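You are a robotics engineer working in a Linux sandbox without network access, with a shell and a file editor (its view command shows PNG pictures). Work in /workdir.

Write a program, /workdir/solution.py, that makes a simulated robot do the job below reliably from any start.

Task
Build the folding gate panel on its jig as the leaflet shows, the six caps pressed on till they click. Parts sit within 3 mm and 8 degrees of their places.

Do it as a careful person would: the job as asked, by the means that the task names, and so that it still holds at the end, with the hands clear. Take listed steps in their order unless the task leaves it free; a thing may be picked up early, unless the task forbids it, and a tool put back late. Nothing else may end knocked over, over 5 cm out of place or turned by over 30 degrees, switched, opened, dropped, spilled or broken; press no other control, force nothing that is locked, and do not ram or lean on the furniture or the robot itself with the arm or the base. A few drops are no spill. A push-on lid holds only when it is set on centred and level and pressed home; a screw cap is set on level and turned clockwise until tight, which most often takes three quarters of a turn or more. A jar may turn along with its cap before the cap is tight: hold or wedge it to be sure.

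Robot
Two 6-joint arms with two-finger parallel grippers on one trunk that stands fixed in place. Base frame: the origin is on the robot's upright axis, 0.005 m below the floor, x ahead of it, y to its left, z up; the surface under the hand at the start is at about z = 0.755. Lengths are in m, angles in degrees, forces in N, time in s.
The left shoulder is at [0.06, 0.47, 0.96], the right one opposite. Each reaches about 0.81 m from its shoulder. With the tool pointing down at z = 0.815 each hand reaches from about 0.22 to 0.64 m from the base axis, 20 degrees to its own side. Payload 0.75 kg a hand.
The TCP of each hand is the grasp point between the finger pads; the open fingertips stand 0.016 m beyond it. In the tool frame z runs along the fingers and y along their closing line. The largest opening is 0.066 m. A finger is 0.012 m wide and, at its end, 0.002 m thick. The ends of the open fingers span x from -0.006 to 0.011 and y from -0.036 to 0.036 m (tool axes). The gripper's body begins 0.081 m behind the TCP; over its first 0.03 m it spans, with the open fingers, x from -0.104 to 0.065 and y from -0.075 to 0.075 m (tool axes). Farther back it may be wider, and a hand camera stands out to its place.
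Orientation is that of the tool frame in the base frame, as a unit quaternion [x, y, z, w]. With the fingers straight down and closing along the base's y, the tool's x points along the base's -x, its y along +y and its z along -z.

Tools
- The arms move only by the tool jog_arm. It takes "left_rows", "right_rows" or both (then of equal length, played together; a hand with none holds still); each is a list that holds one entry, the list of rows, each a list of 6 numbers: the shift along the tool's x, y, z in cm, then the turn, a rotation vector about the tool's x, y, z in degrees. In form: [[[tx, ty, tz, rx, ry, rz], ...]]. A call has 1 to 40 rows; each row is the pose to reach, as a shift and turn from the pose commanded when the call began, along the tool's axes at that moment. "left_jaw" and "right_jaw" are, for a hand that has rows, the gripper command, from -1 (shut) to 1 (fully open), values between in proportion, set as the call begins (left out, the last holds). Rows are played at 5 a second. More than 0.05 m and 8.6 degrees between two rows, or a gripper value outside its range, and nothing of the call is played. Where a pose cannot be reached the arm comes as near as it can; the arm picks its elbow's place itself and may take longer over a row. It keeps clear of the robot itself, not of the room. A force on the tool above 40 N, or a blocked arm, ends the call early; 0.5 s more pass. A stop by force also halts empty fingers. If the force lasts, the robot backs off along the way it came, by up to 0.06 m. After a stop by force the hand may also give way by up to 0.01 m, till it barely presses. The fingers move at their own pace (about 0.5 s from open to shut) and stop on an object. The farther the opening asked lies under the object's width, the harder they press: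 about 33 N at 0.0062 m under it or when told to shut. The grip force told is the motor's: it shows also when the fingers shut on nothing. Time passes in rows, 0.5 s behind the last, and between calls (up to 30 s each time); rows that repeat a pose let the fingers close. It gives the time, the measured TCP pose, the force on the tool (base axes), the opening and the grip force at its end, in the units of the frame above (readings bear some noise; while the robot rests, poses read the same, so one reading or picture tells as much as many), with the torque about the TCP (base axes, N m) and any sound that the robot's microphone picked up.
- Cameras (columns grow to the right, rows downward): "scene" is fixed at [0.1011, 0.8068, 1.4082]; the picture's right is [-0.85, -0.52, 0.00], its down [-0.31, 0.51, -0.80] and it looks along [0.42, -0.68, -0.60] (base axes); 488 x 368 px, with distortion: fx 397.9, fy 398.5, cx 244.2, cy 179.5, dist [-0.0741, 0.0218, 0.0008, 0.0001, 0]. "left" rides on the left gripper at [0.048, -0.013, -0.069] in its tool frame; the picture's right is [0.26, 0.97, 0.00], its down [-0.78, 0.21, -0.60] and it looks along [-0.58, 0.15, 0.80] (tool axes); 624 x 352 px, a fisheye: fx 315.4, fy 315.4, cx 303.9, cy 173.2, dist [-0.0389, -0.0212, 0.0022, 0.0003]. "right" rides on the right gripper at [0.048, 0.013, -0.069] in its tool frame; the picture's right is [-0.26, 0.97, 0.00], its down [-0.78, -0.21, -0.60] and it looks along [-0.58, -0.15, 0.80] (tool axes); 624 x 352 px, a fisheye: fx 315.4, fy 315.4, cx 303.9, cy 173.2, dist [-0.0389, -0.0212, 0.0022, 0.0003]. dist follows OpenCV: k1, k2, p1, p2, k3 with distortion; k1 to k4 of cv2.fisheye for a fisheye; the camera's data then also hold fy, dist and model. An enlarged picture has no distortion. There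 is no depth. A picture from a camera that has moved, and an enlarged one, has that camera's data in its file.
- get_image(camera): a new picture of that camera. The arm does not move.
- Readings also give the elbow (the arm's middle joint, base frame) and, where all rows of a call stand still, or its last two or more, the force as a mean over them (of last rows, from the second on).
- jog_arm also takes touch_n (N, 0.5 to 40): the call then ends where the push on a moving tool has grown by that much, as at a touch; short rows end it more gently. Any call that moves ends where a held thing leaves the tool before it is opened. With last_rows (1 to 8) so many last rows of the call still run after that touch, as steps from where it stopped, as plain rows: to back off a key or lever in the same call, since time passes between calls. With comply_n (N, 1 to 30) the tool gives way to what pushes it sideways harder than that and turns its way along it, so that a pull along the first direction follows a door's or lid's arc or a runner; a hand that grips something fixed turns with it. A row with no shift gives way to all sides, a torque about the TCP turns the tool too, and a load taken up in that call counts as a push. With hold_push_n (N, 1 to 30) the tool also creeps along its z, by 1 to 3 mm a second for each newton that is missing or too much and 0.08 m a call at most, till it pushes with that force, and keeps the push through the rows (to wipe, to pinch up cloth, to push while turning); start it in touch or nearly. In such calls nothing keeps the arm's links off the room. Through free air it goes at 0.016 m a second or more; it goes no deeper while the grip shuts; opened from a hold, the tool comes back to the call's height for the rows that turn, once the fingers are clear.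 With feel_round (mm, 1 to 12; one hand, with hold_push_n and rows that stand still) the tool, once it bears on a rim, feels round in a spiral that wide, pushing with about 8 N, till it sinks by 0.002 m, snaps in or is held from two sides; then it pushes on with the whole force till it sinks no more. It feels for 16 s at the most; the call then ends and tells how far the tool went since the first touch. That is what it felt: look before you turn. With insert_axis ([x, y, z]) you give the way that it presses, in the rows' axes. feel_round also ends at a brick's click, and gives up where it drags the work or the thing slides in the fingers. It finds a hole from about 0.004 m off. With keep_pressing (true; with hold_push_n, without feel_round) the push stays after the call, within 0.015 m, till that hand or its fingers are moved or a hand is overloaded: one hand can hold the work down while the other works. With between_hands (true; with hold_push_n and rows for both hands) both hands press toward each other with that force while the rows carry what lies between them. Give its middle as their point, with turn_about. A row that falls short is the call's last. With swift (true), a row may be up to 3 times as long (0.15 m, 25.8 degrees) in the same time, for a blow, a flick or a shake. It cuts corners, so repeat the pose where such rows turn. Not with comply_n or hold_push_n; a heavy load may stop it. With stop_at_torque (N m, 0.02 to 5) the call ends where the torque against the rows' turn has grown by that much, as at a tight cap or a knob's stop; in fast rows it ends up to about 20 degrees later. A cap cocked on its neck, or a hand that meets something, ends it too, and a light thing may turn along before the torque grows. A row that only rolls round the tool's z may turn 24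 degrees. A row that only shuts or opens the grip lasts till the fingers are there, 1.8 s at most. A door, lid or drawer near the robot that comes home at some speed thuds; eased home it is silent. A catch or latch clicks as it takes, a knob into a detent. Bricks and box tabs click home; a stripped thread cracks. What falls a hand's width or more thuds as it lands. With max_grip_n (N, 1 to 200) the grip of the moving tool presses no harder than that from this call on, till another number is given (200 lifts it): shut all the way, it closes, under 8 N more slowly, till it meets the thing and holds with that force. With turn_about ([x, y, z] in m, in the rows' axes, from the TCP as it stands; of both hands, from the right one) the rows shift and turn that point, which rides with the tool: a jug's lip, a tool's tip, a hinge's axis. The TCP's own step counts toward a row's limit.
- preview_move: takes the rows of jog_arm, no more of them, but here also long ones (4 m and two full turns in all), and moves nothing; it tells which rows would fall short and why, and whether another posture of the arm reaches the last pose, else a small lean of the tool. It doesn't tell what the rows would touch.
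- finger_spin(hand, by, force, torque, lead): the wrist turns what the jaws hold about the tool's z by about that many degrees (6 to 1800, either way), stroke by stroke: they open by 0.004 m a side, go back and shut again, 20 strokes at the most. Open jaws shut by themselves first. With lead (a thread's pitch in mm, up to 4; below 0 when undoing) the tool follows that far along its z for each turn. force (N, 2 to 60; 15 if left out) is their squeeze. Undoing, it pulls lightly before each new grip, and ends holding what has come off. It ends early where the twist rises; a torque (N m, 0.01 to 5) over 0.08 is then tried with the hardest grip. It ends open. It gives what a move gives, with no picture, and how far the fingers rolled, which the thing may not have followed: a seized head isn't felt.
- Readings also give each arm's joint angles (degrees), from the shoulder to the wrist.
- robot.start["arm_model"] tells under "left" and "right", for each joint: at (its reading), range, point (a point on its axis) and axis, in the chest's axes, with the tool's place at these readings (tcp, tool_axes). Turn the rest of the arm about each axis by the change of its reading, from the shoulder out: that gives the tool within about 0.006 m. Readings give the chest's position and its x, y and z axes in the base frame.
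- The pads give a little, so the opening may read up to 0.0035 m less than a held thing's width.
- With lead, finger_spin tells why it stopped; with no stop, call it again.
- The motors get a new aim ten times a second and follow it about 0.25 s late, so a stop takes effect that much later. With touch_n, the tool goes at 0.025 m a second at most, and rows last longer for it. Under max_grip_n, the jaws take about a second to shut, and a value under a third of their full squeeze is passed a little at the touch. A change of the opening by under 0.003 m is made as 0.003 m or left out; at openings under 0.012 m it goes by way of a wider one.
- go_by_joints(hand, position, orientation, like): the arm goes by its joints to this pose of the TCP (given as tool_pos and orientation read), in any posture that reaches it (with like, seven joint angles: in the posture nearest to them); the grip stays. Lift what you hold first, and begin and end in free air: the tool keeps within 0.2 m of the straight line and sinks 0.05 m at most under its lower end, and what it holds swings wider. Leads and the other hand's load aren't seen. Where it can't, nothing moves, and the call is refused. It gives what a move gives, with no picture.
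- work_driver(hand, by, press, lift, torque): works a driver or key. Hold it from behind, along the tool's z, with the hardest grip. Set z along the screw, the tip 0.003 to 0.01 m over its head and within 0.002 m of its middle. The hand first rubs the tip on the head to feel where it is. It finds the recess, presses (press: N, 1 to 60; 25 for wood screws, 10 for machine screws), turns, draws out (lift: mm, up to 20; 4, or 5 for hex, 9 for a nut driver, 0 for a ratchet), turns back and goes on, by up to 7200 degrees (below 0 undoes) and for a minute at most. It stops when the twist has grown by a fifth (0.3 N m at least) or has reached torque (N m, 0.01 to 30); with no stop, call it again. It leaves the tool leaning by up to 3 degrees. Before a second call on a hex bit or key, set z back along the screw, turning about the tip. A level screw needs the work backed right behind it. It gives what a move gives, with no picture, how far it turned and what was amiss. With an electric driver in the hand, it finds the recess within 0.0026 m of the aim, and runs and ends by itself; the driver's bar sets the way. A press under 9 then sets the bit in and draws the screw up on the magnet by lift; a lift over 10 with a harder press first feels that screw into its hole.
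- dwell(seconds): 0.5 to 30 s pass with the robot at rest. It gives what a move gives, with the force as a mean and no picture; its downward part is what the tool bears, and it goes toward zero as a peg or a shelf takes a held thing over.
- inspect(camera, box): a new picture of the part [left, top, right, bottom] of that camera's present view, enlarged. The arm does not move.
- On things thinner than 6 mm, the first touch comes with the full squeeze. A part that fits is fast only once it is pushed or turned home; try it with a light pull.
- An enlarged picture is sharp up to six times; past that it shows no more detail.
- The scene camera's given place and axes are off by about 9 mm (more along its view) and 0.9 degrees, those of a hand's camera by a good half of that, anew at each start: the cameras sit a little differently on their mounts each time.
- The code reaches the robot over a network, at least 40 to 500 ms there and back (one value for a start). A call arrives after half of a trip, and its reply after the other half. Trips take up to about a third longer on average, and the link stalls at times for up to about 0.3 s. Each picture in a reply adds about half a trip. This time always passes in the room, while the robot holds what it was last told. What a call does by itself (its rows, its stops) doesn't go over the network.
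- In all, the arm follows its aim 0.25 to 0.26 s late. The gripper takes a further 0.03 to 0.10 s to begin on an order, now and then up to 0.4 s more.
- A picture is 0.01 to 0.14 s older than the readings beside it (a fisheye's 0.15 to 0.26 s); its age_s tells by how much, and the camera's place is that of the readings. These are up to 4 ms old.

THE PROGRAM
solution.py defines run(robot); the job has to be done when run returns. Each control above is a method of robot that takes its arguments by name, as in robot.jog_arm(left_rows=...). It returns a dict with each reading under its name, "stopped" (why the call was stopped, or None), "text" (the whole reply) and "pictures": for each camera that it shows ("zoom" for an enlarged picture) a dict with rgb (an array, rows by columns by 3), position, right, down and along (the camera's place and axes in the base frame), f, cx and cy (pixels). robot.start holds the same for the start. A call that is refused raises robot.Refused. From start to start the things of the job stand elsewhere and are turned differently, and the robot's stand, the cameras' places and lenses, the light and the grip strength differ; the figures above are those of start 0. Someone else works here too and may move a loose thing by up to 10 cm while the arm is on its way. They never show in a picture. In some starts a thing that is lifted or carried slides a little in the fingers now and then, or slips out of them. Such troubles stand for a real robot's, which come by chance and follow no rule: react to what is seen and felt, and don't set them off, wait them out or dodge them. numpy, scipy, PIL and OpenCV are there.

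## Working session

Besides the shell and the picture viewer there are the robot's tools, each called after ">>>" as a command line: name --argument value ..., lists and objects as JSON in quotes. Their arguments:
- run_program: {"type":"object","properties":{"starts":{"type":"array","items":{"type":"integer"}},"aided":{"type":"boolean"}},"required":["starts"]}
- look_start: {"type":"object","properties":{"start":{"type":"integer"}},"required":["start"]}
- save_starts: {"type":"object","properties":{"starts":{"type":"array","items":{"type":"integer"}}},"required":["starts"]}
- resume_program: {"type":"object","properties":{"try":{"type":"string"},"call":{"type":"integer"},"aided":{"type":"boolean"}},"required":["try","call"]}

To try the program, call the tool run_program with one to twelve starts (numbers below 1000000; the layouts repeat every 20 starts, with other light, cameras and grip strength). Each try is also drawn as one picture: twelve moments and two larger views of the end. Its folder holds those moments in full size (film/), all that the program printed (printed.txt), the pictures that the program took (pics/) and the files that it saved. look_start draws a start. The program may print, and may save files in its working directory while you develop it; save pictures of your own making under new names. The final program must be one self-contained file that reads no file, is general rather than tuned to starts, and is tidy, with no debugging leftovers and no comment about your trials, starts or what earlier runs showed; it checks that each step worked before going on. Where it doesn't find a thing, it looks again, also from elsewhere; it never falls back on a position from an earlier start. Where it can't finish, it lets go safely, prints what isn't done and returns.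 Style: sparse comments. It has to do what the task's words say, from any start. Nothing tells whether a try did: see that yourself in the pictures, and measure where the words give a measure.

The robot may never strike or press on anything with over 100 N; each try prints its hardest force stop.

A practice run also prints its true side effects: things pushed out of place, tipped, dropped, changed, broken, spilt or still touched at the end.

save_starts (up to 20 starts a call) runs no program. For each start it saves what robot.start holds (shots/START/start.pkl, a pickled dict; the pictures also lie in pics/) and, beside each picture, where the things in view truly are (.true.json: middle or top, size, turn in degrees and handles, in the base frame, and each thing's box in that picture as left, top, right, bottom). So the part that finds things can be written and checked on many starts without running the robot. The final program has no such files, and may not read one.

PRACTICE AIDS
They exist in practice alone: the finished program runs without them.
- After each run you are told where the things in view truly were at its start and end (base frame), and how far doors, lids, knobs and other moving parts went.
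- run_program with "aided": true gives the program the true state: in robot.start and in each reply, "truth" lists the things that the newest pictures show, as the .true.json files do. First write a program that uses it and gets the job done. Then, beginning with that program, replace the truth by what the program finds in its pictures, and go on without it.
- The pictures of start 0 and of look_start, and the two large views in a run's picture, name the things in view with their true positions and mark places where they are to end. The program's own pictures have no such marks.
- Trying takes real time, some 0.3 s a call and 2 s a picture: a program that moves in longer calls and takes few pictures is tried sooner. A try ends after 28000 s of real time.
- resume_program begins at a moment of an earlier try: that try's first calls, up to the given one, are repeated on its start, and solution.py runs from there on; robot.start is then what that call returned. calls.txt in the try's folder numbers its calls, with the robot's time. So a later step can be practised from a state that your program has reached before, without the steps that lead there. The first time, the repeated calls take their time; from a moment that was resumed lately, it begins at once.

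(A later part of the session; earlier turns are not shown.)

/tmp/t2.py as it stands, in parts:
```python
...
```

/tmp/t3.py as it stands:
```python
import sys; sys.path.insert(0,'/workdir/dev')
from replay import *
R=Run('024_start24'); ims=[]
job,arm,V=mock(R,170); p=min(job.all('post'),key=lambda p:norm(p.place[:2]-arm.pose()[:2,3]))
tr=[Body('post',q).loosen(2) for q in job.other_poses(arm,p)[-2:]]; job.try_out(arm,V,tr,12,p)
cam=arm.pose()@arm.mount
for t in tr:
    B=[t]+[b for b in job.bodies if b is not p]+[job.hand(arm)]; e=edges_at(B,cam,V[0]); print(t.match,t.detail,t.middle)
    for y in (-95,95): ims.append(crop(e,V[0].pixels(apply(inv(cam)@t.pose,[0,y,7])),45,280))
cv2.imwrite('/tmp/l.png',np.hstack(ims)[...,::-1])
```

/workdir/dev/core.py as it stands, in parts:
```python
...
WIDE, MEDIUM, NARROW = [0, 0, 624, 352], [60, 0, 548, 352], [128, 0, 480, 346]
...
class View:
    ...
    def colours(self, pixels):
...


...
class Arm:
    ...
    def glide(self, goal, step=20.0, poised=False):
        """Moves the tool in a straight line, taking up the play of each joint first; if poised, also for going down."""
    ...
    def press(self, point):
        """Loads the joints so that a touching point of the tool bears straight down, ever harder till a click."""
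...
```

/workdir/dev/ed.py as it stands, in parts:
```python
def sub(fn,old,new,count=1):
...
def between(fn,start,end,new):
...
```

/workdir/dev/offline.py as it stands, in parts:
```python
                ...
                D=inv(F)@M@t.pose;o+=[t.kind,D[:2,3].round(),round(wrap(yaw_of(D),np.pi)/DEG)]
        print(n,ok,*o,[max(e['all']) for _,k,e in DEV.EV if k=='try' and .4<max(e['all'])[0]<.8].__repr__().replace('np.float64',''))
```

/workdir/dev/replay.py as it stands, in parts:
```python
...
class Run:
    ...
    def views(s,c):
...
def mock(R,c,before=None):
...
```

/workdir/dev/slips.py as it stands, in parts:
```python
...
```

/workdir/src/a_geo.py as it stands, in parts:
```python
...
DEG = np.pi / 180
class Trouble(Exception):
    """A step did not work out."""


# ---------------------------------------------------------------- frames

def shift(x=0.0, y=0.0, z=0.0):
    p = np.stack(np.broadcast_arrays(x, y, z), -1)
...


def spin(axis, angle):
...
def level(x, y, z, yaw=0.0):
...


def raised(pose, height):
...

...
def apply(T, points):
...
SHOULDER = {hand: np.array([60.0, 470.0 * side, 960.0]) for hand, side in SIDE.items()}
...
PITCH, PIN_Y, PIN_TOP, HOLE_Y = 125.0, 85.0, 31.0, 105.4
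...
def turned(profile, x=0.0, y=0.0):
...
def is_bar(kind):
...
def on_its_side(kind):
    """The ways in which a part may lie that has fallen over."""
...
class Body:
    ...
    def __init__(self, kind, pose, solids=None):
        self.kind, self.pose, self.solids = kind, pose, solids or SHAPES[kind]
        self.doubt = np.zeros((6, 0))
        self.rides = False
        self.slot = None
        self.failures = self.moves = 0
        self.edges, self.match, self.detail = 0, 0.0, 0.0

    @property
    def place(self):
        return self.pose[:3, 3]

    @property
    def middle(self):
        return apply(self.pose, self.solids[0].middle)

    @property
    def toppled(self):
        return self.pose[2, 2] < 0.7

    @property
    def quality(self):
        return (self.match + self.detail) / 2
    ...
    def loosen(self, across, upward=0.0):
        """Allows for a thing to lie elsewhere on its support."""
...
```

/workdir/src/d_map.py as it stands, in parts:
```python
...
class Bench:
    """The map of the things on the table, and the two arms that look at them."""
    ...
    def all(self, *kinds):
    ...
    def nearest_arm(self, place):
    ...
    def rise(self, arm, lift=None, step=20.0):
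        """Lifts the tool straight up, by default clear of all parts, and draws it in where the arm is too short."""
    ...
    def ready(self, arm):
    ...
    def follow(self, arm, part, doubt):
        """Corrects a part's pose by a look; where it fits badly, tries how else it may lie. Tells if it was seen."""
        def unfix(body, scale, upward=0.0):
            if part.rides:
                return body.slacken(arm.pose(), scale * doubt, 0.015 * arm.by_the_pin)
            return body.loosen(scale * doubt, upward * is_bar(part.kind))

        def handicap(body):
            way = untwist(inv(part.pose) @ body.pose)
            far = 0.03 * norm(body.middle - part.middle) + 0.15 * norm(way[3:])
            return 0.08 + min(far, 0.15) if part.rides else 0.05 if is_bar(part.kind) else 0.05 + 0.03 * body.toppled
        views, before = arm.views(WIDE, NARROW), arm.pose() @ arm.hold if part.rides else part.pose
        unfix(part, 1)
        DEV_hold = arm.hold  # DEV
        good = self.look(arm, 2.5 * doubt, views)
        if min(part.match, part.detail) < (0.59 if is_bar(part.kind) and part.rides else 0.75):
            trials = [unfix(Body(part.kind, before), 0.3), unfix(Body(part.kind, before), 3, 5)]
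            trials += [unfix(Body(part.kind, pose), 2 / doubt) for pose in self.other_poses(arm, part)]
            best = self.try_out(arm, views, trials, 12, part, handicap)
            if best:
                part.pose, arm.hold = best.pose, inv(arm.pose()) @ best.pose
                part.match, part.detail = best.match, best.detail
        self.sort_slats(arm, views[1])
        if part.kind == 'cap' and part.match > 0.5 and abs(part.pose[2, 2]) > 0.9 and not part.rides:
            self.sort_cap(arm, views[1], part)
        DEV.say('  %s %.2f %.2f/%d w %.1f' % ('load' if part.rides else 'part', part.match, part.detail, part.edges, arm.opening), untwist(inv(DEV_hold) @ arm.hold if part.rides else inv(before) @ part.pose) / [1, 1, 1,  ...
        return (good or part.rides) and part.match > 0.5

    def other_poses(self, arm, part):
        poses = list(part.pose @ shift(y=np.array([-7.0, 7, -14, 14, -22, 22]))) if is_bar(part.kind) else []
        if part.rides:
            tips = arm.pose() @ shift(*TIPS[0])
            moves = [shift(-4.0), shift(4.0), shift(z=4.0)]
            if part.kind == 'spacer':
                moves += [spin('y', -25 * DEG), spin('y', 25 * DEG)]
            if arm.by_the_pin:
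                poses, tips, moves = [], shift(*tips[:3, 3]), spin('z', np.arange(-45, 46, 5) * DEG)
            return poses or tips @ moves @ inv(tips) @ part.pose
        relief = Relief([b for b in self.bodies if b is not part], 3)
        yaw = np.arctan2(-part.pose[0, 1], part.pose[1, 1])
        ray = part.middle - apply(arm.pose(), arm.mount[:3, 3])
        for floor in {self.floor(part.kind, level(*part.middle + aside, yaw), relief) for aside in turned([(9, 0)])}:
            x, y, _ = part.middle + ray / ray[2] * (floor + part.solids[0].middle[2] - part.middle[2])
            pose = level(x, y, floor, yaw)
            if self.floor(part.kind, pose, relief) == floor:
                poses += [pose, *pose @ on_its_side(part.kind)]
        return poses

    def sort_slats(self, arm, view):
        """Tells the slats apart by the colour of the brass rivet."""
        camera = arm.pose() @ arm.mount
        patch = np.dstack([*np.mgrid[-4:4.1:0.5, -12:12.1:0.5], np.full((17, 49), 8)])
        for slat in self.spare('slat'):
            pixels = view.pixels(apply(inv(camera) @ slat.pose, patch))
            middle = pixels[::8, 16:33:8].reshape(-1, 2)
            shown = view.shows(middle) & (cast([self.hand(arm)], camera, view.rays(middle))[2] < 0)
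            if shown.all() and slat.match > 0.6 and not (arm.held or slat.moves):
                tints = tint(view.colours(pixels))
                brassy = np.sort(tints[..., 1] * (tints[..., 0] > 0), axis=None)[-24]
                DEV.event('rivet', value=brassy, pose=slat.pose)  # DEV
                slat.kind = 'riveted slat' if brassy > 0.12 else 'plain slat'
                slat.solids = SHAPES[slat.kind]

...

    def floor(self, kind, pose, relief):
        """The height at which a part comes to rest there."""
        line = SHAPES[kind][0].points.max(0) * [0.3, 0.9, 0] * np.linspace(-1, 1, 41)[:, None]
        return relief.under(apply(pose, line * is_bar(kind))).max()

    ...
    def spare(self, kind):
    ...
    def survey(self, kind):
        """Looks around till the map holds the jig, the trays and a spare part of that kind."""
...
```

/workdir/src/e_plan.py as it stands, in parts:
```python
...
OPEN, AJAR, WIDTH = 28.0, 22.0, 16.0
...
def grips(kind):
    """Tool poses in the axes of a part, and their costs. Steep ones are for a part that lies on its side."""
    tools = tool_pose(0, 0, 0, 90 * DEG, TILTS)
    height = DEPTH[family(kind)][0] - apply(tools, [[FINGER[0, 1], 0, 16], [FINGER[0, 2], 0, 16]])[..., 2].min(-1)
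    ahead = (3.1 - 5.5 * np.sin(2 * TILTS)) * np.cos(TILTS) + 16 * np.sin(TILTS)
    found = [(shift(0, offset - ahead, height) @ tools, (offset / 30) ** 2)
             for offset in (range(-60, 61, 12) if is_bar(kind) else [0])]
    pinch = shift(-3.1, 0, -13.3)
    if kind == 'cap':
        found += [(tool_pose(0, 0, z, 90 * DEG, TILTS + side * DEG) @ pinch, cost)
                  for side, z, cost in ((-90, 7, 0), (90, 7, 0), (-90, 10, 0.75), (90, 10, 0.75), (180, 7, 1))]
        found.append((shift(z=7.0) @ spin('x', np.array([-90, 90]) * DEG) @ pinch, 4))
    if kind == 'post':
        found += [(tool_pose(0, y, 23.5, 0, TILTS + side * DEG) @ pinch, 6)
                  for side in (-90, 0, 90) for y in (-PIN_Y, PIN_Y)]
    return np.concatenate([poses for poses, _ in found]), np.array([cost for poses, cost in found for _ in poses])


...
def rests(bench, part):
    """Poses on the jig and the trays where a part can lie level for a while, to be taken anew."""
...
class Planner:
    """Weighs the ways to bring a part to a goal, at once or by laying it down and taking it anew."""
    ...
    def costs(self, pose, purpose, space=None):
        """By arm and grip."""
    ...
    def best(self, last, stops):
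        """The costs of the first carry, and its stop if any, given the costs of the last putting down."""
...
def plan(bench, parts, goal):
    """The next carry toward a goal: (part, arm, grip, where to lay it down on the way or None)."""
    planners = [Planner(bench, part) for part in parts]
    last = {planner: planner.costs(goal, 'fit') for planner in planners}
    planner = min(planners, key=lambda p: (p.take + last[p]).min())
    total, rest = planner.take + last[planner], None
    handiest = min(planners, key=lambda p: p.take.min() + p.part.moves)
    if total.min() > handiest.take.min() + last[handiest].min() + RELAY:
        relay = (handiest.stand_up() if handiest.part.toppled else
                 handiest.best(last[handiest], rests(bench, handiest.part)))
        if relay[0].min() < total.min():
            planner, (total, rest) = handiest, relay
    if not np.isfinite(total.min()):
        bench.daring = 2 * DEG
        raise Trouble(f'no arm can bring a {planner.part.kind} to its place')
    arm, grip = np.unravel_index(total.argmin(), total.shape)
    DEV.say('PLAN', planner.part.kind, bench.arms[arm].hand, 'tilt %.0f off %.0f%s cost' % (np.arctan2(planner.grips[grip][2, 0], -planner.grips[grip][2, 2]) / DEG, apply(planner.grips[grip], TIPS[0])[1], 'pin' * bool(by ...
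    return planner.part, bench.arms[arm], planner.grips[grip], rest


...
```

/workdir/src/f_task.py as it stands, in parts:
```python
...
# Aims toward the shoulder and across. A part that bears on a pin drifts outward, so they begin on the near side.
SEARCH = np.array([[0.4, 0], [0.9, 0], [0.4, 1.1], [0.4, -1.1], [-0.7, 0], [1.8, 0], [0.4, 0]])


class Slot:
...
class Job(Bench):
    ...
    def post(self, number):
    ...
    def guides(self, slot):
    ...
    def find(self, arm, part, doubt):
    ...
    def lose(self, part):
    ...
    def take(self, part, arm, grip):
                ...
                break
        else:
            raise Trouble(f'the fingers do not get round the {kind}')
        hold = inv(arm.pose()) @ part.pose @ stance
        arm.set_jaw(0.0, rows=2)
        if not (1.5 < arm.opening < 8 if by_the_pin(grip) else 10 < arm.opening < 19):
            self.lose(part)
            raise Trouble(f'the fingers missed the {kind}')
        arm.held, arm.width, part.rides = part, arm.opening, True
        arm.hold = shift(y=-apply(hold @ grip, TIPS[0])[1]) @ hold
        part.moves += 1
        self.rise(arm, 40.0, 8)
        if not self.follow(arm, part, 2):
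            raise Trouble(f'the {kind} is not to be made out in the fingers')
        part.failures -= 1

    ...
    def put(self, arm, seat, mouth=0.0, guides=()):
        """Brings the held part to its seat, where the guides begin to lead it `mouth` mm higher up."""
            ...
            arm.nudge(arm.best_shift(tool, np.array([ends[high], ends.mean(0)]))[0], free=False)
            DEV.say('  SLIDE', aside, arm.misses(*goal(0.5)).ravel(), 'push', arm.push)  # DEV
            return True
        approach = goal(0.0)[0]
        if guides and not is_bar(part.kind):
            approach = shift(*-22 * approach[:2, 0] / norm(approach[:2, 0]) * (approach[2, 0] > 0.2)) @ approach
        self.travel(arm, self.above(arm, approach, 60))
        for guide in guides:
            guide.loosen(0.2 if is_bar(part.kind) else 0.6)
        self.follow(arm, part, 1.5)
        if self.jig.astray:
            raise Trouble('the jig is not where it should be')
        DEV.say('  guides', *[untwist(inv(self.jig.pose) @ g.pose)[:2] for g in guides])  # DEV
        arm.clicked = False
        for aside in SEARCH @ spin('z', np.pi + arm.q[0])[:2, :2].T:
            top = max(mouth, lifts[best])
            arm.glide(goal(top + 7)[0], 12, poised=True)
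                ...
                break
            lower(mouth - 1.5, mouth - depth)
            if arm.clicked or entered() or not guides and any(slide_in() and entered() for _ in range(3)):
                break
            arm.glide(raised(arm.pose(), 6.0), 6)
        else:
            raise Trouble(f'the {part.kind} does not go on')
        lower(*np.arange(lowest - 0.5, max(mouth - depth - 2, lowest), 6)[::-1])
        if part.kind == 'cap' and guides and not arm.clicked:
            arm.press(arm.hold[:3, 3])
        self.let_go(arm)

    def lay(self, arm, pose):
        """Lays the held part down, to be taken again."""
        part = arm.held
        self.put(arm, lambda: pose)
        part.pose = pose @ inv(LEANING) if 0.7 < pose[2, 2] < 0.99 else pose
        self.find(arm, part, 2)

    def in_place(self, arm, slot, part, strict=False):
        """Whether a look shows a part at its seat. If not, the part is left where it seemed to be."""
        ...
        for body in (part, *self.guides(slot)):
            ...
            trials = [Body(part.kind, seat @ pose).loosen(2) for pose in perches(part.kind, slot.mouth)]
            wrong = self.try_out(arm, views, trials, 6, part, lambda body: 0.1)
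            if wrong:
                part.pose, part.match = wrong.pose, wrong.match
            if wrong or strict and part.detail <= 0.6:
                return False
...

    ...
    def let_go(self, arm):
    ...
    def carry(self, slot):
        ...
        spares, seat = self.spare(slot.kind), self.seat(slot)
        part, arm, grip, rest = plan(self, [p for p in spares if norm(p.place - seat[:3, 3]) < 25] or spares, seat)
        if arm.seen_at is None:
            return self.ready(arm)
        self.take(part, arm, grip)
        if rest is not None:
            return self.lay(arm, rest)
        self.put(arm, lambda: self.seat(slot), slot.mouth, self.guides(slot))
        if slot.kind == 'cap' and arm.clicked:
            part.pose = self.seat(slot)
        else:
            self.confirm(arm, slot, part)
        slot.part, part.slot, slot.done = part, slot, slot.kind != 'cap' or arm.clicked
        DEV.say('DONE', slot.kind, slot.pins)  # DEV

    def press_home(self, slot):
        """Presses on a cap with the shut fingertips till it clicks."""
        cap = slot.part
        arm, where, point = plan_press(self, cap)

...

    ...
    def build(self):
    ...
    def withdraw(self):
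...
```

View /tmp/l.png

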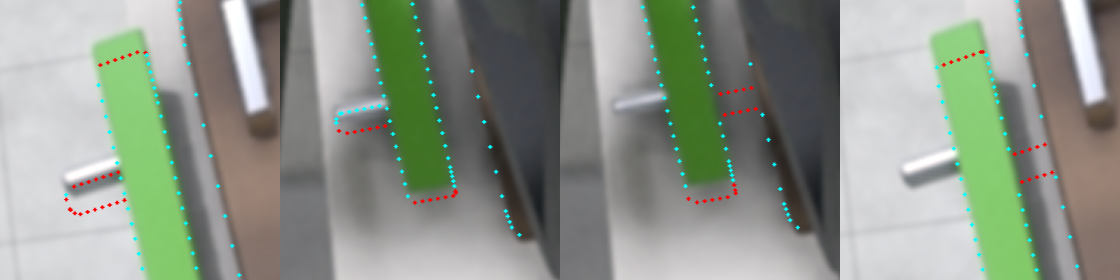

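```bash
cd /workdir; python - <<'E'
import sys; sys.path.insert(0,'dev')
from ed import *
f='d_map.py'
sub(f,'''                poses += [pose, *pose @ on_its_side(part.kind)]
''','''                poses += [pose @ shift(y=along) @ attitude for attitude in (np.eye(4), *on_its_side(part.kind))
                          for along in ((0, -6, 6) if part.kind == 'post' else (0,))]
''')
f='f_task.py'
sub(f,'''lambda body: 0.1)
            if wrong:
                part.pose, part.match = wrong.pose, wrong.match
            if wrong or strict and part.detail <= 0.6:''','''lambda body: -0.04 if strict else 0.05)
            if wrong:
                part.pose, part.match = wrong.pose, wrong.match
            if wrong or part.detail < 0.25:''')
E
python dev/build.py dev; python /tmp/t2.py 2>&1 | grep -v look | sed 's/\[-1 0s\]//; s/  */ /g' | cut -c1-80 | grep -v "PUT" | tail -12; python dev/plansim.py 0 "[0,1,2,15,20,24]" 2>&1 | tail -8 | cut -c1-200
```

```text
024_start37 484 True
 retry 0.78 0.03 0.85 0.07 0 [1.83 1.44 3.25]
024_start24 204 False
 retry 0.18 0.11 0.18 0.17 11 [-0.04 2.45 0.8 ]
 part 0.18 0.11/148 w 50.2 [0. 0. 0. 0. 0. 0.]
False
 retry 0.80 0.42 0.81 0.6 1 [-2.65 -3.02 1.51]
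 part 0.81 0.60/273 w 49.9 [-0.26 3.42 1.54 -4.59 0. -0.28]
False
 retry 0.73 0.57 0.73 0.57 0 [-0. -0.01 0. ]
 part 0.73 0.57/297 w 28.0 [-0. -0.39 -0.03 0. -0. 0. ]
False
0 r6 29s po40/-21=12 sp27/3=12 pl27/3=14 ca^-45/-3=17
1 r1 21s po35/-44=13 po-45/-85pin=22
2 r6 44s po^70/-85pin=23 pl27/3=13 sp40/3=14
15 r3 15s po45/-57=15 sp27/3=11 pl27/3=12
20 r5 25s po35/-20=11 sp27/3=12 pl27/3=14
24 r2 37s po27/-9=15 po40/85pin=16 po45/85pin=18
```

```bash
cd /workdir; sed -i 's/\[-2:\]\]; job/[-6:]]; job/; s/for t in tr:/print([(round(t.match,2),round(t.detail,2),t.middle.round()) for t in tr])\nfor t in sorted(tr,key=lambda t:-t.quality)[:2]:/' /tmp/t3.py; python /tmp/t3.py 2>&1 | grep -v look | sed 's/np.float64//g; s/array//g'
```

```text
[-1 0s]   retry 0.73 0.00 0.81 0.32 1 [ 3.98  4.74 -1.24]
[((0.76), (0.29), ([ 330., -568.,  763.])), ((0.81), (0.32), ([ 332., -566.,  763.])), ((0.62), (0.07), ([ 323., -575.,  763.])), ((0.71), (0.15), ([ 329., -569.,  763.])), ((0.8), (0.32), ([ 332., -566.,  763.])), ((0.65), (0.01), ([ 324., -574.,  763.]))]
0.8130081300813008 0.32 [ 332.48 -565.53  762.8 ]
0.8048048048048048 0.3153846153846154 [ 332.47 -565.55  762.8 ]
```

View /tmp/l.png

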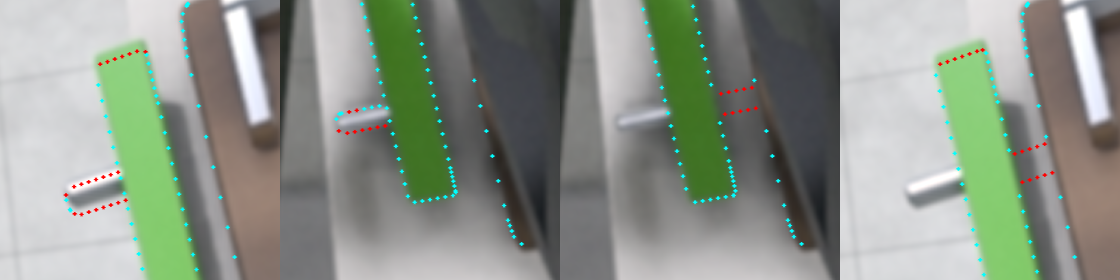

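```bash
cd /workdir; cat > /tmp/t4.py <<'E'
import sys,glob,os; sys.path.insert(0,'/workdir/dev')
from replay import *
from collections import Counter
C=Counter()
for d in sorted(glob.glob('/workdir/runs/02[0-8]*')+glob.glob('/workdir/runs/019*')):
    if not os.path.exists(d+'/log.pkl'): continue
    R=Run(os.path.basename(d)); was=False
    for c in sorted(R.looks):
        k=R.looks[c]; h=[b for b in k['bodies'] if b[2]]
        if h and not was and h[0][0]=='post':
            C[round(k['opening'],1)]+=1
            if 9<k['opening']<14.2: print(d[-11:],c,k['opening'],[t['tilt'] for t in R.L[c][2]['truth'] if 'post' in t['name']])
        was=bool(h)
print(sorted(C.items()))
E
python /tmp/t4.py
```

```text
020_start21 171 13.2 [0, 0, 92]
020_start35 150 13.2 [0, 0, 90]
024_start24 176 13.4 [0, 0, 92]
[(5.1, 3), (13.2, 2), (13.4, 1), (15.1, 21), (15.2, 18), (15.3, 37), (15.4, 24), (15.6, 13)]
```

```bash
cd /workdir
python - <<'E'
import sys; sys.path.insert(0,'dev')
from ed import *
f='d_map.py'
between(f,"        yaw = np.arctan2(-part.pose[0, 1]","    def sort_slats",'''        ray = part.middle - apply(arm.pose(), arm.mount[:3, 3])
        for floor in {self.floor(part.kind, shift(*aside) @ part.upright, relief) for aside in turned([(9, 0)])}:
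            pose = shift(*ray / ray[2] * (floor - part.upright[2, 3])) @ part.upright
            if self.floor(part.kind, pose, relief) == floor:
                poses += ([pose @ inv(part.upright) @ part.pose] if part.kind == 'post' else
                          [pose, *pose @ on_its_side(part.kind)])
        return poses

''')
sub(f,'''    def floor(self, kind''','''    def sort_post(self, arm, view, post):
        """Tells to which side the pins of a fallen post stick out: they cross all that runs along it."""
        def pins_seen(pose):
            points = [[[0, y + along, z] for y in (-PIN_Y, PIN_Y) for along in range(-11, 12)] for z in range(19, 29)]
            pixels = view.pixels(apply(inv(arm.pose() @ arm.mount) @ pose, points))
            line = view.colours(pixels).mean((0, 2)).reshape(2, -1)
            ridges = np.median([line[:, 7:-7] - line[:, :-14], line[:, 7:-7] - line[:, 14:], 0 * line[:, 14:]], 0)
            return np.sqrt(abs(ridges).max(1)).sum()
        poses = raised(post.upright, -0.8) @ on_its_side('post')
        DEV.say('  pins', *[pins_seen(pose) for pose in poses])  # DEV
        post.pose = max(poses, key=pins_seen)

    def floor(self, kind''')
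sub('a_geo.py','''    @property
    def toppled(self):''','''    @property
    def upright(self):
        """The pose that it would have if it stood level, with the same middle."""
        return level(*self.middle - self.solids[0].middle, np.arctan2(-self.pose[0, 1], self.pose[1, 1]))

    @property
    def toppled(self):''')
f='e_plan.py'
sub(f,'''    if kind == 'post':
''','''    if kind == 'post':
        found += [(inv(side) @ poses, 4) for side in (on_its_side(kind)[0], on_its_side(kind)[0] @ spin('z', np.pi))
                  for poses, _ in found[2::3]]
''')
f='f_task.py'
sub(f,'''        arm.held, arm.width, part.rides = part, arm.opening, True
''','''        if kind == 'post' and 10 < arm.opening < 14.2 and not part.toppled:
            self.let_go(arm)
            self.find(arm, part, 2)
            self.sort_post(arm, *arm.views(WIDE), part)
            raise Trouble('the post lies on its side')
        arm.held, arm.width, part.rides = part, arm.opening, True
''')
E
python dev/build.py; cat > /tmp/t4.py <<'E'
import sys,glob,os; sys.path.insert(0,'/workdir/dev')
from replay import *
for run,c in (('020_start21',171),('020_start35',150),('024_start24',176)):
    R=Run(run)
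    for n in [n for n in R.looks if n<c][-2:]:
        job,arm,V=mock(R,n); p=min(job.all('post'),key=lambda p:norm(p.place[:2]-arm.pose()[:2,3])); job.sort_post(arm,V[0],p)
E
python /tmp/t4.py; cat dev/layouts.py | head -20; python dev/layouts.py "[25,29,36,45,5006,24]"
```

```text
[-1 0s]   pins 3.19 6.37
[-1 0s]   pins 3.94 6.28
[-1 0s]   pins 0.0 13.23
[-1 0s]   pins 0.0 10.55
[-1 0s]   pins 14.64 0.67
[-1 0s]   pins 10.95 0.84
import sys; sys.path.insert(0,'/workdir/dev')
from offline import *
def d(s):
    T=truth(s); o=[]
    for f in(lambda n:'jig' in n,lambda n:n.endswith('post'),lambda n:n.endswith('slat')):
        P=[x for x in T if f(x['name'])]
        o.append('%4d,%4d,%3d'%(*np.mean([x['centre'][:2] for x in P],0)*1000,P[0]['yaw']%180) if P else '     ?      ')
    return ' |'.join(o)+''.join(' ^'+x['name'][-3:] for x in T if x.get('tilt',0)>20)
for s in range(20): print('%2d'%s,'  ||  '.join(d(s+k) for k in eval(sys.argv[1])))
 0  602,-580,115 | 846,-334, 48 | 420,-778, 47  ||   568,-631, 44 | 789,-354, 32 | 360,-802, 44  ||   616,-686, 54 | 798,-390, 53 | 441,-891, 54  ||   602,-580,115 | 846,-334, 48 | 420,-778, 47  ||   611,-652, 55 | 862,-365, 30 | 449,-851, 52  ||   449,-693,136 | 769,-527, 18 | 251,-855, 36
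 1  482,   1,100 | 456, 381, 75 | 508,-253, 97  ||   539,  31, 94 | 525, 395, 75 | 538,-238, 94  ||   476, -79, 87 | 476, 255, 99 | 443,-347, 87 ^cap  ||   523,  59,100 | 497, 439, 75 | 549,-195, 97  ||   482,  13,101 | 381, 353,107 | 512,-255,101  ||   602,-580,115 | 846,-334, 48 | 420,-778, 47
 2  423,  53,101 | 322, 392,107 | 454,-215,101  ||   427,  62,102 | 340, 374,101 | 463,-206,102  ||   463, -25, 93 | 454, 348,106 | 459,-295, 93  ||   482,  13,101 | 381, 353,107 | 512,-255,101  ||   512,   8, 93 | 439, 371, 91 | 505,-261, 93 ^cap  ||   482,   1,100 | 456, 381, 75 | 508,-253, 97
 3  412,   3, 93 | 339, 367, 91 | 406,-266, 93 ^cap  ||   469, -76,177 | 491, 247, 89 | 478,-329, 85  ||   453,  21, 95 | 400, 349,106 | 456,-249, 95  ||   512,   8, 93 | 439, 371, 91 | 505,-261, 93 ^cap  ||   448, -36, 89 | 409, 315, 77 | 422,-305, 89  ||   423,  53,101 | 322, 392,107 | 454,-215,101
 4  568,-631, 44 | 789,-354, 32 | 360,-802, 44  ||   530,  30, 97 | 482, 374,111 | 542,-239, 97  ||   397,  41,  5 | 396, 409,118 | 462,-227, 98  ||   448, -36, 89 | 409, 315, 77 | 422,-305, 89  ||   504,-777, 49 | 752,-510, 30 | 312,-968, 49  ||   412,   3, 93 | 339, 367, 91 | 406,-266, 93 ^cap
 5  539,  31, 94 | 525, 395, 75 | 538,-238, 94  ||   427, -41, 87 | 395, 302,101 | 381,-316, 93  ||   451,-649, 34 | 764,-446, 47 | 277,-866, 43  ||   539,  31, 94 | 525, 395, 75 | 538,-238, 94  ||   486,  23,102 | 399, 336,101 | 523,-244,102  ||   568,-631, 44 | 789,-354, 32 | 360,-802, 44
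 6  427,  62,102 | 340, 374,101 | 463,-206,102  ||   516, -39, 14 | 562, 333,103 | 527,-293, 91  ||   493, -83,168 | 542, 263, 83 | 458,-368, 75  ||   486,  23,102 | 399, 336,101 | 523,-244,102  ||   458,-756,132 | 702,-543, 44 | 285,-941, 40  ||   539,  31, 94 | 525, 395, 75 | 538,-238, 94
 7  469, -76,177 | 491, 247, 89 | 478,-329, 85  ||   616,-686, 54 | 798,-390, 53 | 441,-891, 54  ||   433,  -3, 96 | 385, 349, 78 | 440,-273, 96  ||   469, -76,177 | 491, 247, 89 | 478,-329, 85  ||   431,  19, 97 | 383, 362,111 | 443,-251, 97  ||   427,  62,102 | 340, 374,101 | 463,-206,102
 8  530,  30, 97 | 482, 374,111 | 542,-239, 97  ||   476, -79, 87 | 476, 255, 99 | 443,-347, 87 ^cap  ||   412,-111,  1 | 521, 233, 63 | 387,-364, 81  ||   431,  19, 97 | 383, 362,111 | 443,-251, 97  ||   427, -41, 87 | 395, 302,101 | 381,-316, 93  ||   469, -76,177 | 491, 247, 89 | 478,-329, 85
 9  427, -41, 87 | 395, 302,101 | 381,-316, 93  ||   463, -25, 93 | 454, 348,106 | 459,-295, 93  ||   602,-580,115 | 846,-334, 48 | 420,-778, 47  ||   427, -41, 87 | 395, 302,101 | 381,-316, 93  ||   516, -39, 14 | 562, 333,103 | 527,-293, 91  ||   530,  30, 97 | 482, 374,111 | 542,-239, 97
10  516, -39, 14 | 562, 333,103 | 527,-293, 91  ||   453,  21, 95 | 400, 349,106 | 456,-249, 95  ||   523,  59,100 | 497, 439, 75 | 549,-195, 97  ||   516, -39, 14 | 562, 333,103 | 527,-293, 91  ||   453,  30, 99 | 373, 368, 98 | 474,-239, 99  ||   427, -41, 87 | 395, 302,101 | 381,-316, 93
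11  616,-686, 54 | 798,-390, 53 | 441,-891, 54  ||   397,  41,  5 | 396, 409,118 | 462,-227, 98  ||   482,  13,101 | 381, 353,107 | 512,-255,101  ||   453,  30, 99 | 373, 368, 98 | 474,-239, 99  ||   428, -27, 87 | 429, 307, 99 | 395,-295, 87 ^cap  ||   516, -39, 14 | 562, 333,103 | 527,-293, 91
12  476, -79, 87 | 476, 255, 99 | 443,-347, 87 ^cap  ||   451,-649, 34 | 764,-446, 47 | 277,-866, 43  ||   512,   8, 93 | 439, 371, 91 | 505,-261, 93 ^cap  ||   476, -79, 87 | 476, 255, 99 | 443,-347, 87 ^cap  ||   463, -25, 93 | 454, 348,106 | 459,-295, 93  ||   616,-686, 54 | 798,-390, 53 | 441,-891, 54
13  463, -25, 93 | 454, 348,106 | 459,-295, 93  ||   493, -83,168 | 542, 263, 83 | 458,-368, 75  ||   448, -36, 89 | 409, 315, 77 | 422,-305, 89  ||   463, -25, 93 | 454, 348,106 | 459,-295, 93  ||   453,  21, 95 | 400, 349,106 | 456,-249, 95  ||   476, -79, 87 | 476, 255, 99 | 443,-347, 87 ^cap
14  453,  21, 95 | 400, 349,106 | 456,-249, 95  ||   433,  -3, 96 | 385, 349, 78 | 440,-273, 96  ||   539,  31, 94 | 525, 395, 75 | 538,-238, 94  ||   453,  21, 95 | 400, 349,106 | 456,-249, 95  ||       ?       |     ?       |     ?        ||   463, -25, 93 | 454, 348,106 | 459,-295, 93
15  397,  41,  5 | 396, 409,118 | 462,-227, 98  ||   412,-111,  1 | 521, 233, 63 | 387,-364, 81  ||   486,  23,102 | 399, 336,101 | 523,-244,102  ||       ?       |     ?       |     ?        ||       ?       |     ?       |     ?        ||   453,  21, 95 | 400, 349,106 | 456,-249, 95
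16  451,-649, 34 | 764,-446, 47 | 277,-866, 43  ||   602,-580,115 | 846,-334, 48 | 420,-778, 47  ||   469, -76,177 | 491, 247, 89 | 478,-329, 85  ||       ?       |     ?       |     ?        ||       ?       |     ?       |     ?        ||   397,  41,  5 | 396, 409,118 | 462,-227, 98
17  493, -83,168 | 542, 263, 83 | 458,-368, 75  ||   523,  59,100 | 497, 439, 75 | 549,-195, 97  ||   431,  19, 97 | 383, 362,111 | 443,-251, 97  ||       ?       |     ?       |     ?        ||       ?       |     ?       |     ?        ||   451,-649, 34 | 764,-446, 47 | 277,-866, 43
18  433,  -3, 96 | 385, 349, 78 | 440,-273, 96  ||   482,  13,101 | 381, 353,107 | 512,-255,101  ||   427, -41, 87 | 395, 302,101 | 381,-316, 93  ||       ?       |     ?       |     ?        ||       ?       |     ?       |     ?        ||   493, -83,168 | 542, 263, 83 | 458,-368, 75
19  412,-111,  1 | 521, 233, 63 | 387,-364, 81  ||   512,   8, 93 | 439, 371, 91 | 505,-261, 93 ^cap  ||   516, -39, 14 | 562, 333,103 | 527,-293, 91  ||       ?       |     ?       |     ?        ||       ?       |     ?       |     ?        ||   433,  -3, 96 | 385, 349, 78 | 440,-273, 96
```

```bash
cd /workdir
python - <<'E'
import sys; sys.path.insert(0,'dev')
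from ed import *
f='d_map.py'
sub(f,'''                part.pose, arm.hold = best.pose, inv(arm.pose()) @ best.pose
                part.match, part.detail = best.match, best.detail
''','''                part.pose, part.match, part.detail = best.pose, best.match, best.detail
                if part.rides:
                    arm.hold = inv(arm.pose()) @ best.pose
''')
f='e_plan.py'
sub(f,'''        bench.daring = 2 * DEG
        raise Trouble(f'no arm can bring a {planner.part.kind} to its place')
''','''        raise NoWay(f'no arm can bring a {planner.part.kind} to its place')
''')
sub('a_geo.py','''    """A step did not work out."""
''','''    """A step did not work out."""


class NoWay(Trouble):
    """A part lies where it cannot be fetched from."""
''')
f='f_task.py'
sub(f,'''        if part.kind == 'cap' and guides and not arm.clicked:
            arm.press(arm.hold[:3, 3])
        self.let_go(arm)
''','')
sub(f,'''        self.put(arm, lambda: pose)
''','''        self.put(arm, lambda: pose)
        self.let_go(arm)
''')
sub(f,"guide.loosen(0.2 if is_bar(part.kind) else 0.6)","guide.loosen(3 if not guide.slot else 0.2 if is_bar(part.kind) else 0.6)")
between(f,"        part, arm, grip, rest = plan(self, [p for","        if slot.kind == 'cap' and arm.clicked",'''        try:
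            part, arm, grip, rest = plan(self, [p for p in spares if norm(p.place - seat[:3, 3]) < 25] or spares, seat)
        except NoWay:
            far = [p for p in spares if p.kind == 'post' and self.way_in(p.place)[1] > HANDY + 60 and not p.toppled]
            if far:
                return self.rake(min(far, key=lambda post: self.way_in(post.place)[1]))
            self.daring = 2 * DEG
            raise
        if arm.seen_at is None:
            return self.ready(arm)
        self.take(part, arm, grip)
        if rest is not None:
            return self.lay(arm, rest)
        self.put(arm, lambda: self.seat(slot), slot.mouth, self.guides(slot))
        if slot.kind == 'cap' and not arm.clicked:
            arm.press(arm.hold[:3, 3])
        self.let_go(arm)
''')
sub(f,'''    def press_home(self''','''    def way_in(self, place):
        """The direction from a place to the nearest shoulder, and how far off that is."""
        way = (SHOULDER[self.nearest_arm(place).hand] - place) * [1, 1, 0]
        return way / norm(way), norm(way)

    def rake(self, post):
        """Draws a post nearer that lies out of reach, with the hole of a slat slipped over its pin."""
        pin = min(([0, y, PIN_TOP - 10] for y in (-PIN_Y, PIN_Y)), key=lambda p: self.way_in(apply(post.pose, p))[1])
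        inward, distance = self.way_in(apply(post.pose, pin))
        pull, slats = shift(*inward * np.clip(distance - HANDY, 50, 150)), self.spare('slat')
        if not slats:
            raise Trouble('no slat is at hand to reach the post with')

        def seat(yaw):
            return level(*apply(post.pose, pin), yaw) @ shift(y=HOLE_Y)
        planner = Planner(self, slats[0])
        yaw = min(np.arctan2(-inward[0], inward[1]) + np.arange(-60, 61, 5) * DEG,
                  key=lambda yaw: (planner.costs(seat(yaw), 'fit') + planner.costs(pull @ seat(yaw), 'lay')).min())
        slat, arm, grip, rest = plan(self, slats, seat(yaw))
        home = slat.pose
        self.take(slat, arm, grip)
        if rest is None:
            self.put(arm, lambda: seat(yaw), 10.0, [post])
            post.pose = pull @ post.pose
            self.lose(post)
            arm.glide(pull @ arm.pose(), 6)
            self.rise(arm, 40.0, 8)
        self.lay(arm, home if rest is None else rest)

    def press_home(self''')
sub(f,'''[1.8, 0], [0.4, 0]])
''','''[1.8, 0], [0.4, 0]])
HANDY = 660.0
''')
E
cat > /tmp/exp2.py <<'E'
import os
def topple(robot):
    job = Job(robot); job.steps = job.steps[:1]
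    job.survey('post')
    if os.getcwd().endswith('3'):
        pl = min([Planner(job, p) for p in job.spare('post')], key=lambda p: p.take.min())
        spots = np.array(rests(job, pl.part)[::5])[:, None]
        total, rest = min([(pl.take + pl.costs(p, 'lay'), p) for p in (spots @ on_its_side('post')).reshape(-1, 4, 4)], key=lambda t: t[0].min())
        a, g = np.unravel_index(total.argmin(), total.shape); arm = job.arms[a]; job.ready(arm)
        try:
            job.take(pl.part, arm, pl.grips[g]); job.lay(arm, rest)
        except Trouble as t: print(t)
        print('toppled', pl.part.toppled)
        job.steps = [job.steps[0][2:]]; spare = job.spare
        others = [p for p in job.spare('post') if p is not pl.part]
        Job.spare = lambda s, k: [p for p in Bench.spare(s, k) if p not in others]
    try: job.build()
    except Trouble as t: print(t)
    job.withdraw()
run = topple
E
python dev/build.py /tmp/exp2.py
```

```text
(no output)
```

>>> run_program --starts '[3,5006]' --aided true

```text
start 3: the program ran to its end; ended at 254 s after 153 calls; force stops 0; side effects: none; picture: runs/029_start3/film.png
truly, at the start (base frame, m): gate jig middle [0.533, 0.007, 0.753], turned -84.0 degrees; gate post middle [0.475, 0.312, 0.769], turned -102.0 degrees; gate post middle [0.485, 0.359, 0.769], turned -102.0 degrees; gate post middle [0.495, 0.406, 0.769], turned -102.0 degrees; riveted slat middle [0.538, -0.243, 0.768], turned -84.0 degrees; plain slat middle [0.534, -0.202, 0.765], turned -84.0 degrees; riveted slat middle [0.546, -0.324, 0.768], turned -84.0 degrees; plain slat middle [0.542, -0.284, 0.765], turned -84.0 degrees; brass spacer middle [0.375, 0.271, 0.764], turned -102.0 degrees; brass spacer middle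 [0.434, 0.259, 0.764], turned -102.0 degrees; brass spacer middle [0.493, 0.247, 0.764], turned -102.0 degrees; brass spacer middle [0.551, 0.235, 0.764], turned -102.0 degrees; press cap middle [0.408, -0.349, 0.749], turned -27.0 degrees; press cap middle [0.437, -0.385, 0.76], turned 80.0 degrees; press cap middle [0.543, -0.357, 0.76], turned 113.0 degrees; press cap middle [0.578, -0.361, 0.76], turned -170.0 degrees
truly, at the end (base frame, m): gate jig middle [0.533, 0.007, 0.753], turned -84.0 degrees; gate post middle [0.475, 0.312, 0.769], turned -102.0 degrees; gate post middle [0.485, 0.359, 0.769], turned -102.0 degrees; gate post middle [0.533, 0.007, 0.772], turned -84.0 degrees; riveted slat middle [0.538, -0.243, 0.768], turned -84.0 degrees; plain slat middle [0.534, -0.202, 0.765], turned -84.0 degrees; riveted slat middle [0.546, -0.324, 0.768], turned -84.0 degrees; plain slat middle [0.542, -0.284, 0.765], turned -84.0 degrees; brass spacer middle [0.375, 0.271, 0.764], turned -102.0 degrees; brass spacer middle [0.434, 0.259, 0.764], turned -102.0 degrees; brass spacer middle [0.493, 0.247, 0.764], turned -102.0 degrees; brass spacer middle [0.55, 0.235, 0.764], turned -102.0 degrees; press cap middle [0.408, -0.349, 0.749], turned -27.0 degrees; press cap middle [0.437, -0.385, 0.76], turned 80.0 degrees; press cap middle [0.543, -0.357, 0.76], turned 113.0 degrees; press cap middle [0.578, -0.361, 0.76], turned -170.0 degrees
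toppled True
Trying again: the fingers missed the post.
Trying again: the post slipped out.
real 272 s cpu 20 s

start 5006: the program ran to its end; ended at 567 s after 309 calls; force stops 0; side effects: none; picture: runs/029_start5006/film.png
truly, at the start (base frame, m): gate jig middle [0.611, -0.652, 0.77], turned -125.0 degrees; gate post middle [0.821, -0.39, 0.786], turned -150.0 degrees; gate post middle [0.862, -0.365, 0.786], turned -150.0 degrees; gate post middle [0.904, -0.341, 0.786], turned -150.0 degrees; riveted slat middle [0.462, -0.835, 0.786], turned -128.0 degrees; plain slat middle [0.488, -0.803, 0.783], turned -128.0 degrees; riveted slat middle [0.412, -0.9, 0.786], turned -128.0 degrees; plain slat middle [0.437, -0.867, 0.783], turned -128.0 degrees; brass spacer middle [0.723, -0.342, 0.782], turned -150.0 degrees; brass spacer middle [0.754, -0.394, 0.782], turned -150.0 degrees; brass spacer middle [0.784, -0.446, 0.782], turned -150.0 degrees; press cap middle [0.295, -0.88, 0.778], turned -38.0 degrees; press cap middle [0.328, -0.905, 0.778], turned -38.0 degrees; press cap middle [0.361, -0.931, 0.778], turned -38.0 degrees; press cap middle [0.394, -0.957, 0.778], turned -38.0 degrees; press cap middle [0.425, -1.001, 0.778], turned 19.0 degrees
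truly, at the end (base frame, m): gate jig middle [0.611, -0.652, 0.77], turned -125.0 degrees; gate post middle [0.682, -0.55, 0.789], turned -125.0 degrees; gate post middle [0.61, -0.652, 0.789], turned -125.0 degrees; gate post middle [0.538, -0.754, 0.789], turned -125.0 degrees; riveted slat middle [0.462, -0.835, 0.786], turned -128.0 degrees; plain slat middle [0.488, -0.803, 0.783], turned -128.0 degrees; riveted slat middle [0.413, -0.899, 0.786], turned -128.0 degrees; plain slat middle [0.437, -0.867, 0.783], turned -128.0 degrees; brass spacer middle [0.723, -0.343, 0.782], turned -138.0 degrees; brass spacer middle [0.754, -0.394, 0.782], turned -150.0 degrees; brass spacer middle [0.784, -0.446, 0.782], turned -150.0 degrees; press cap middle [0.295, -0.88, 0.778], turned -38.0 degrees
real 602 s cpu 50 s
```

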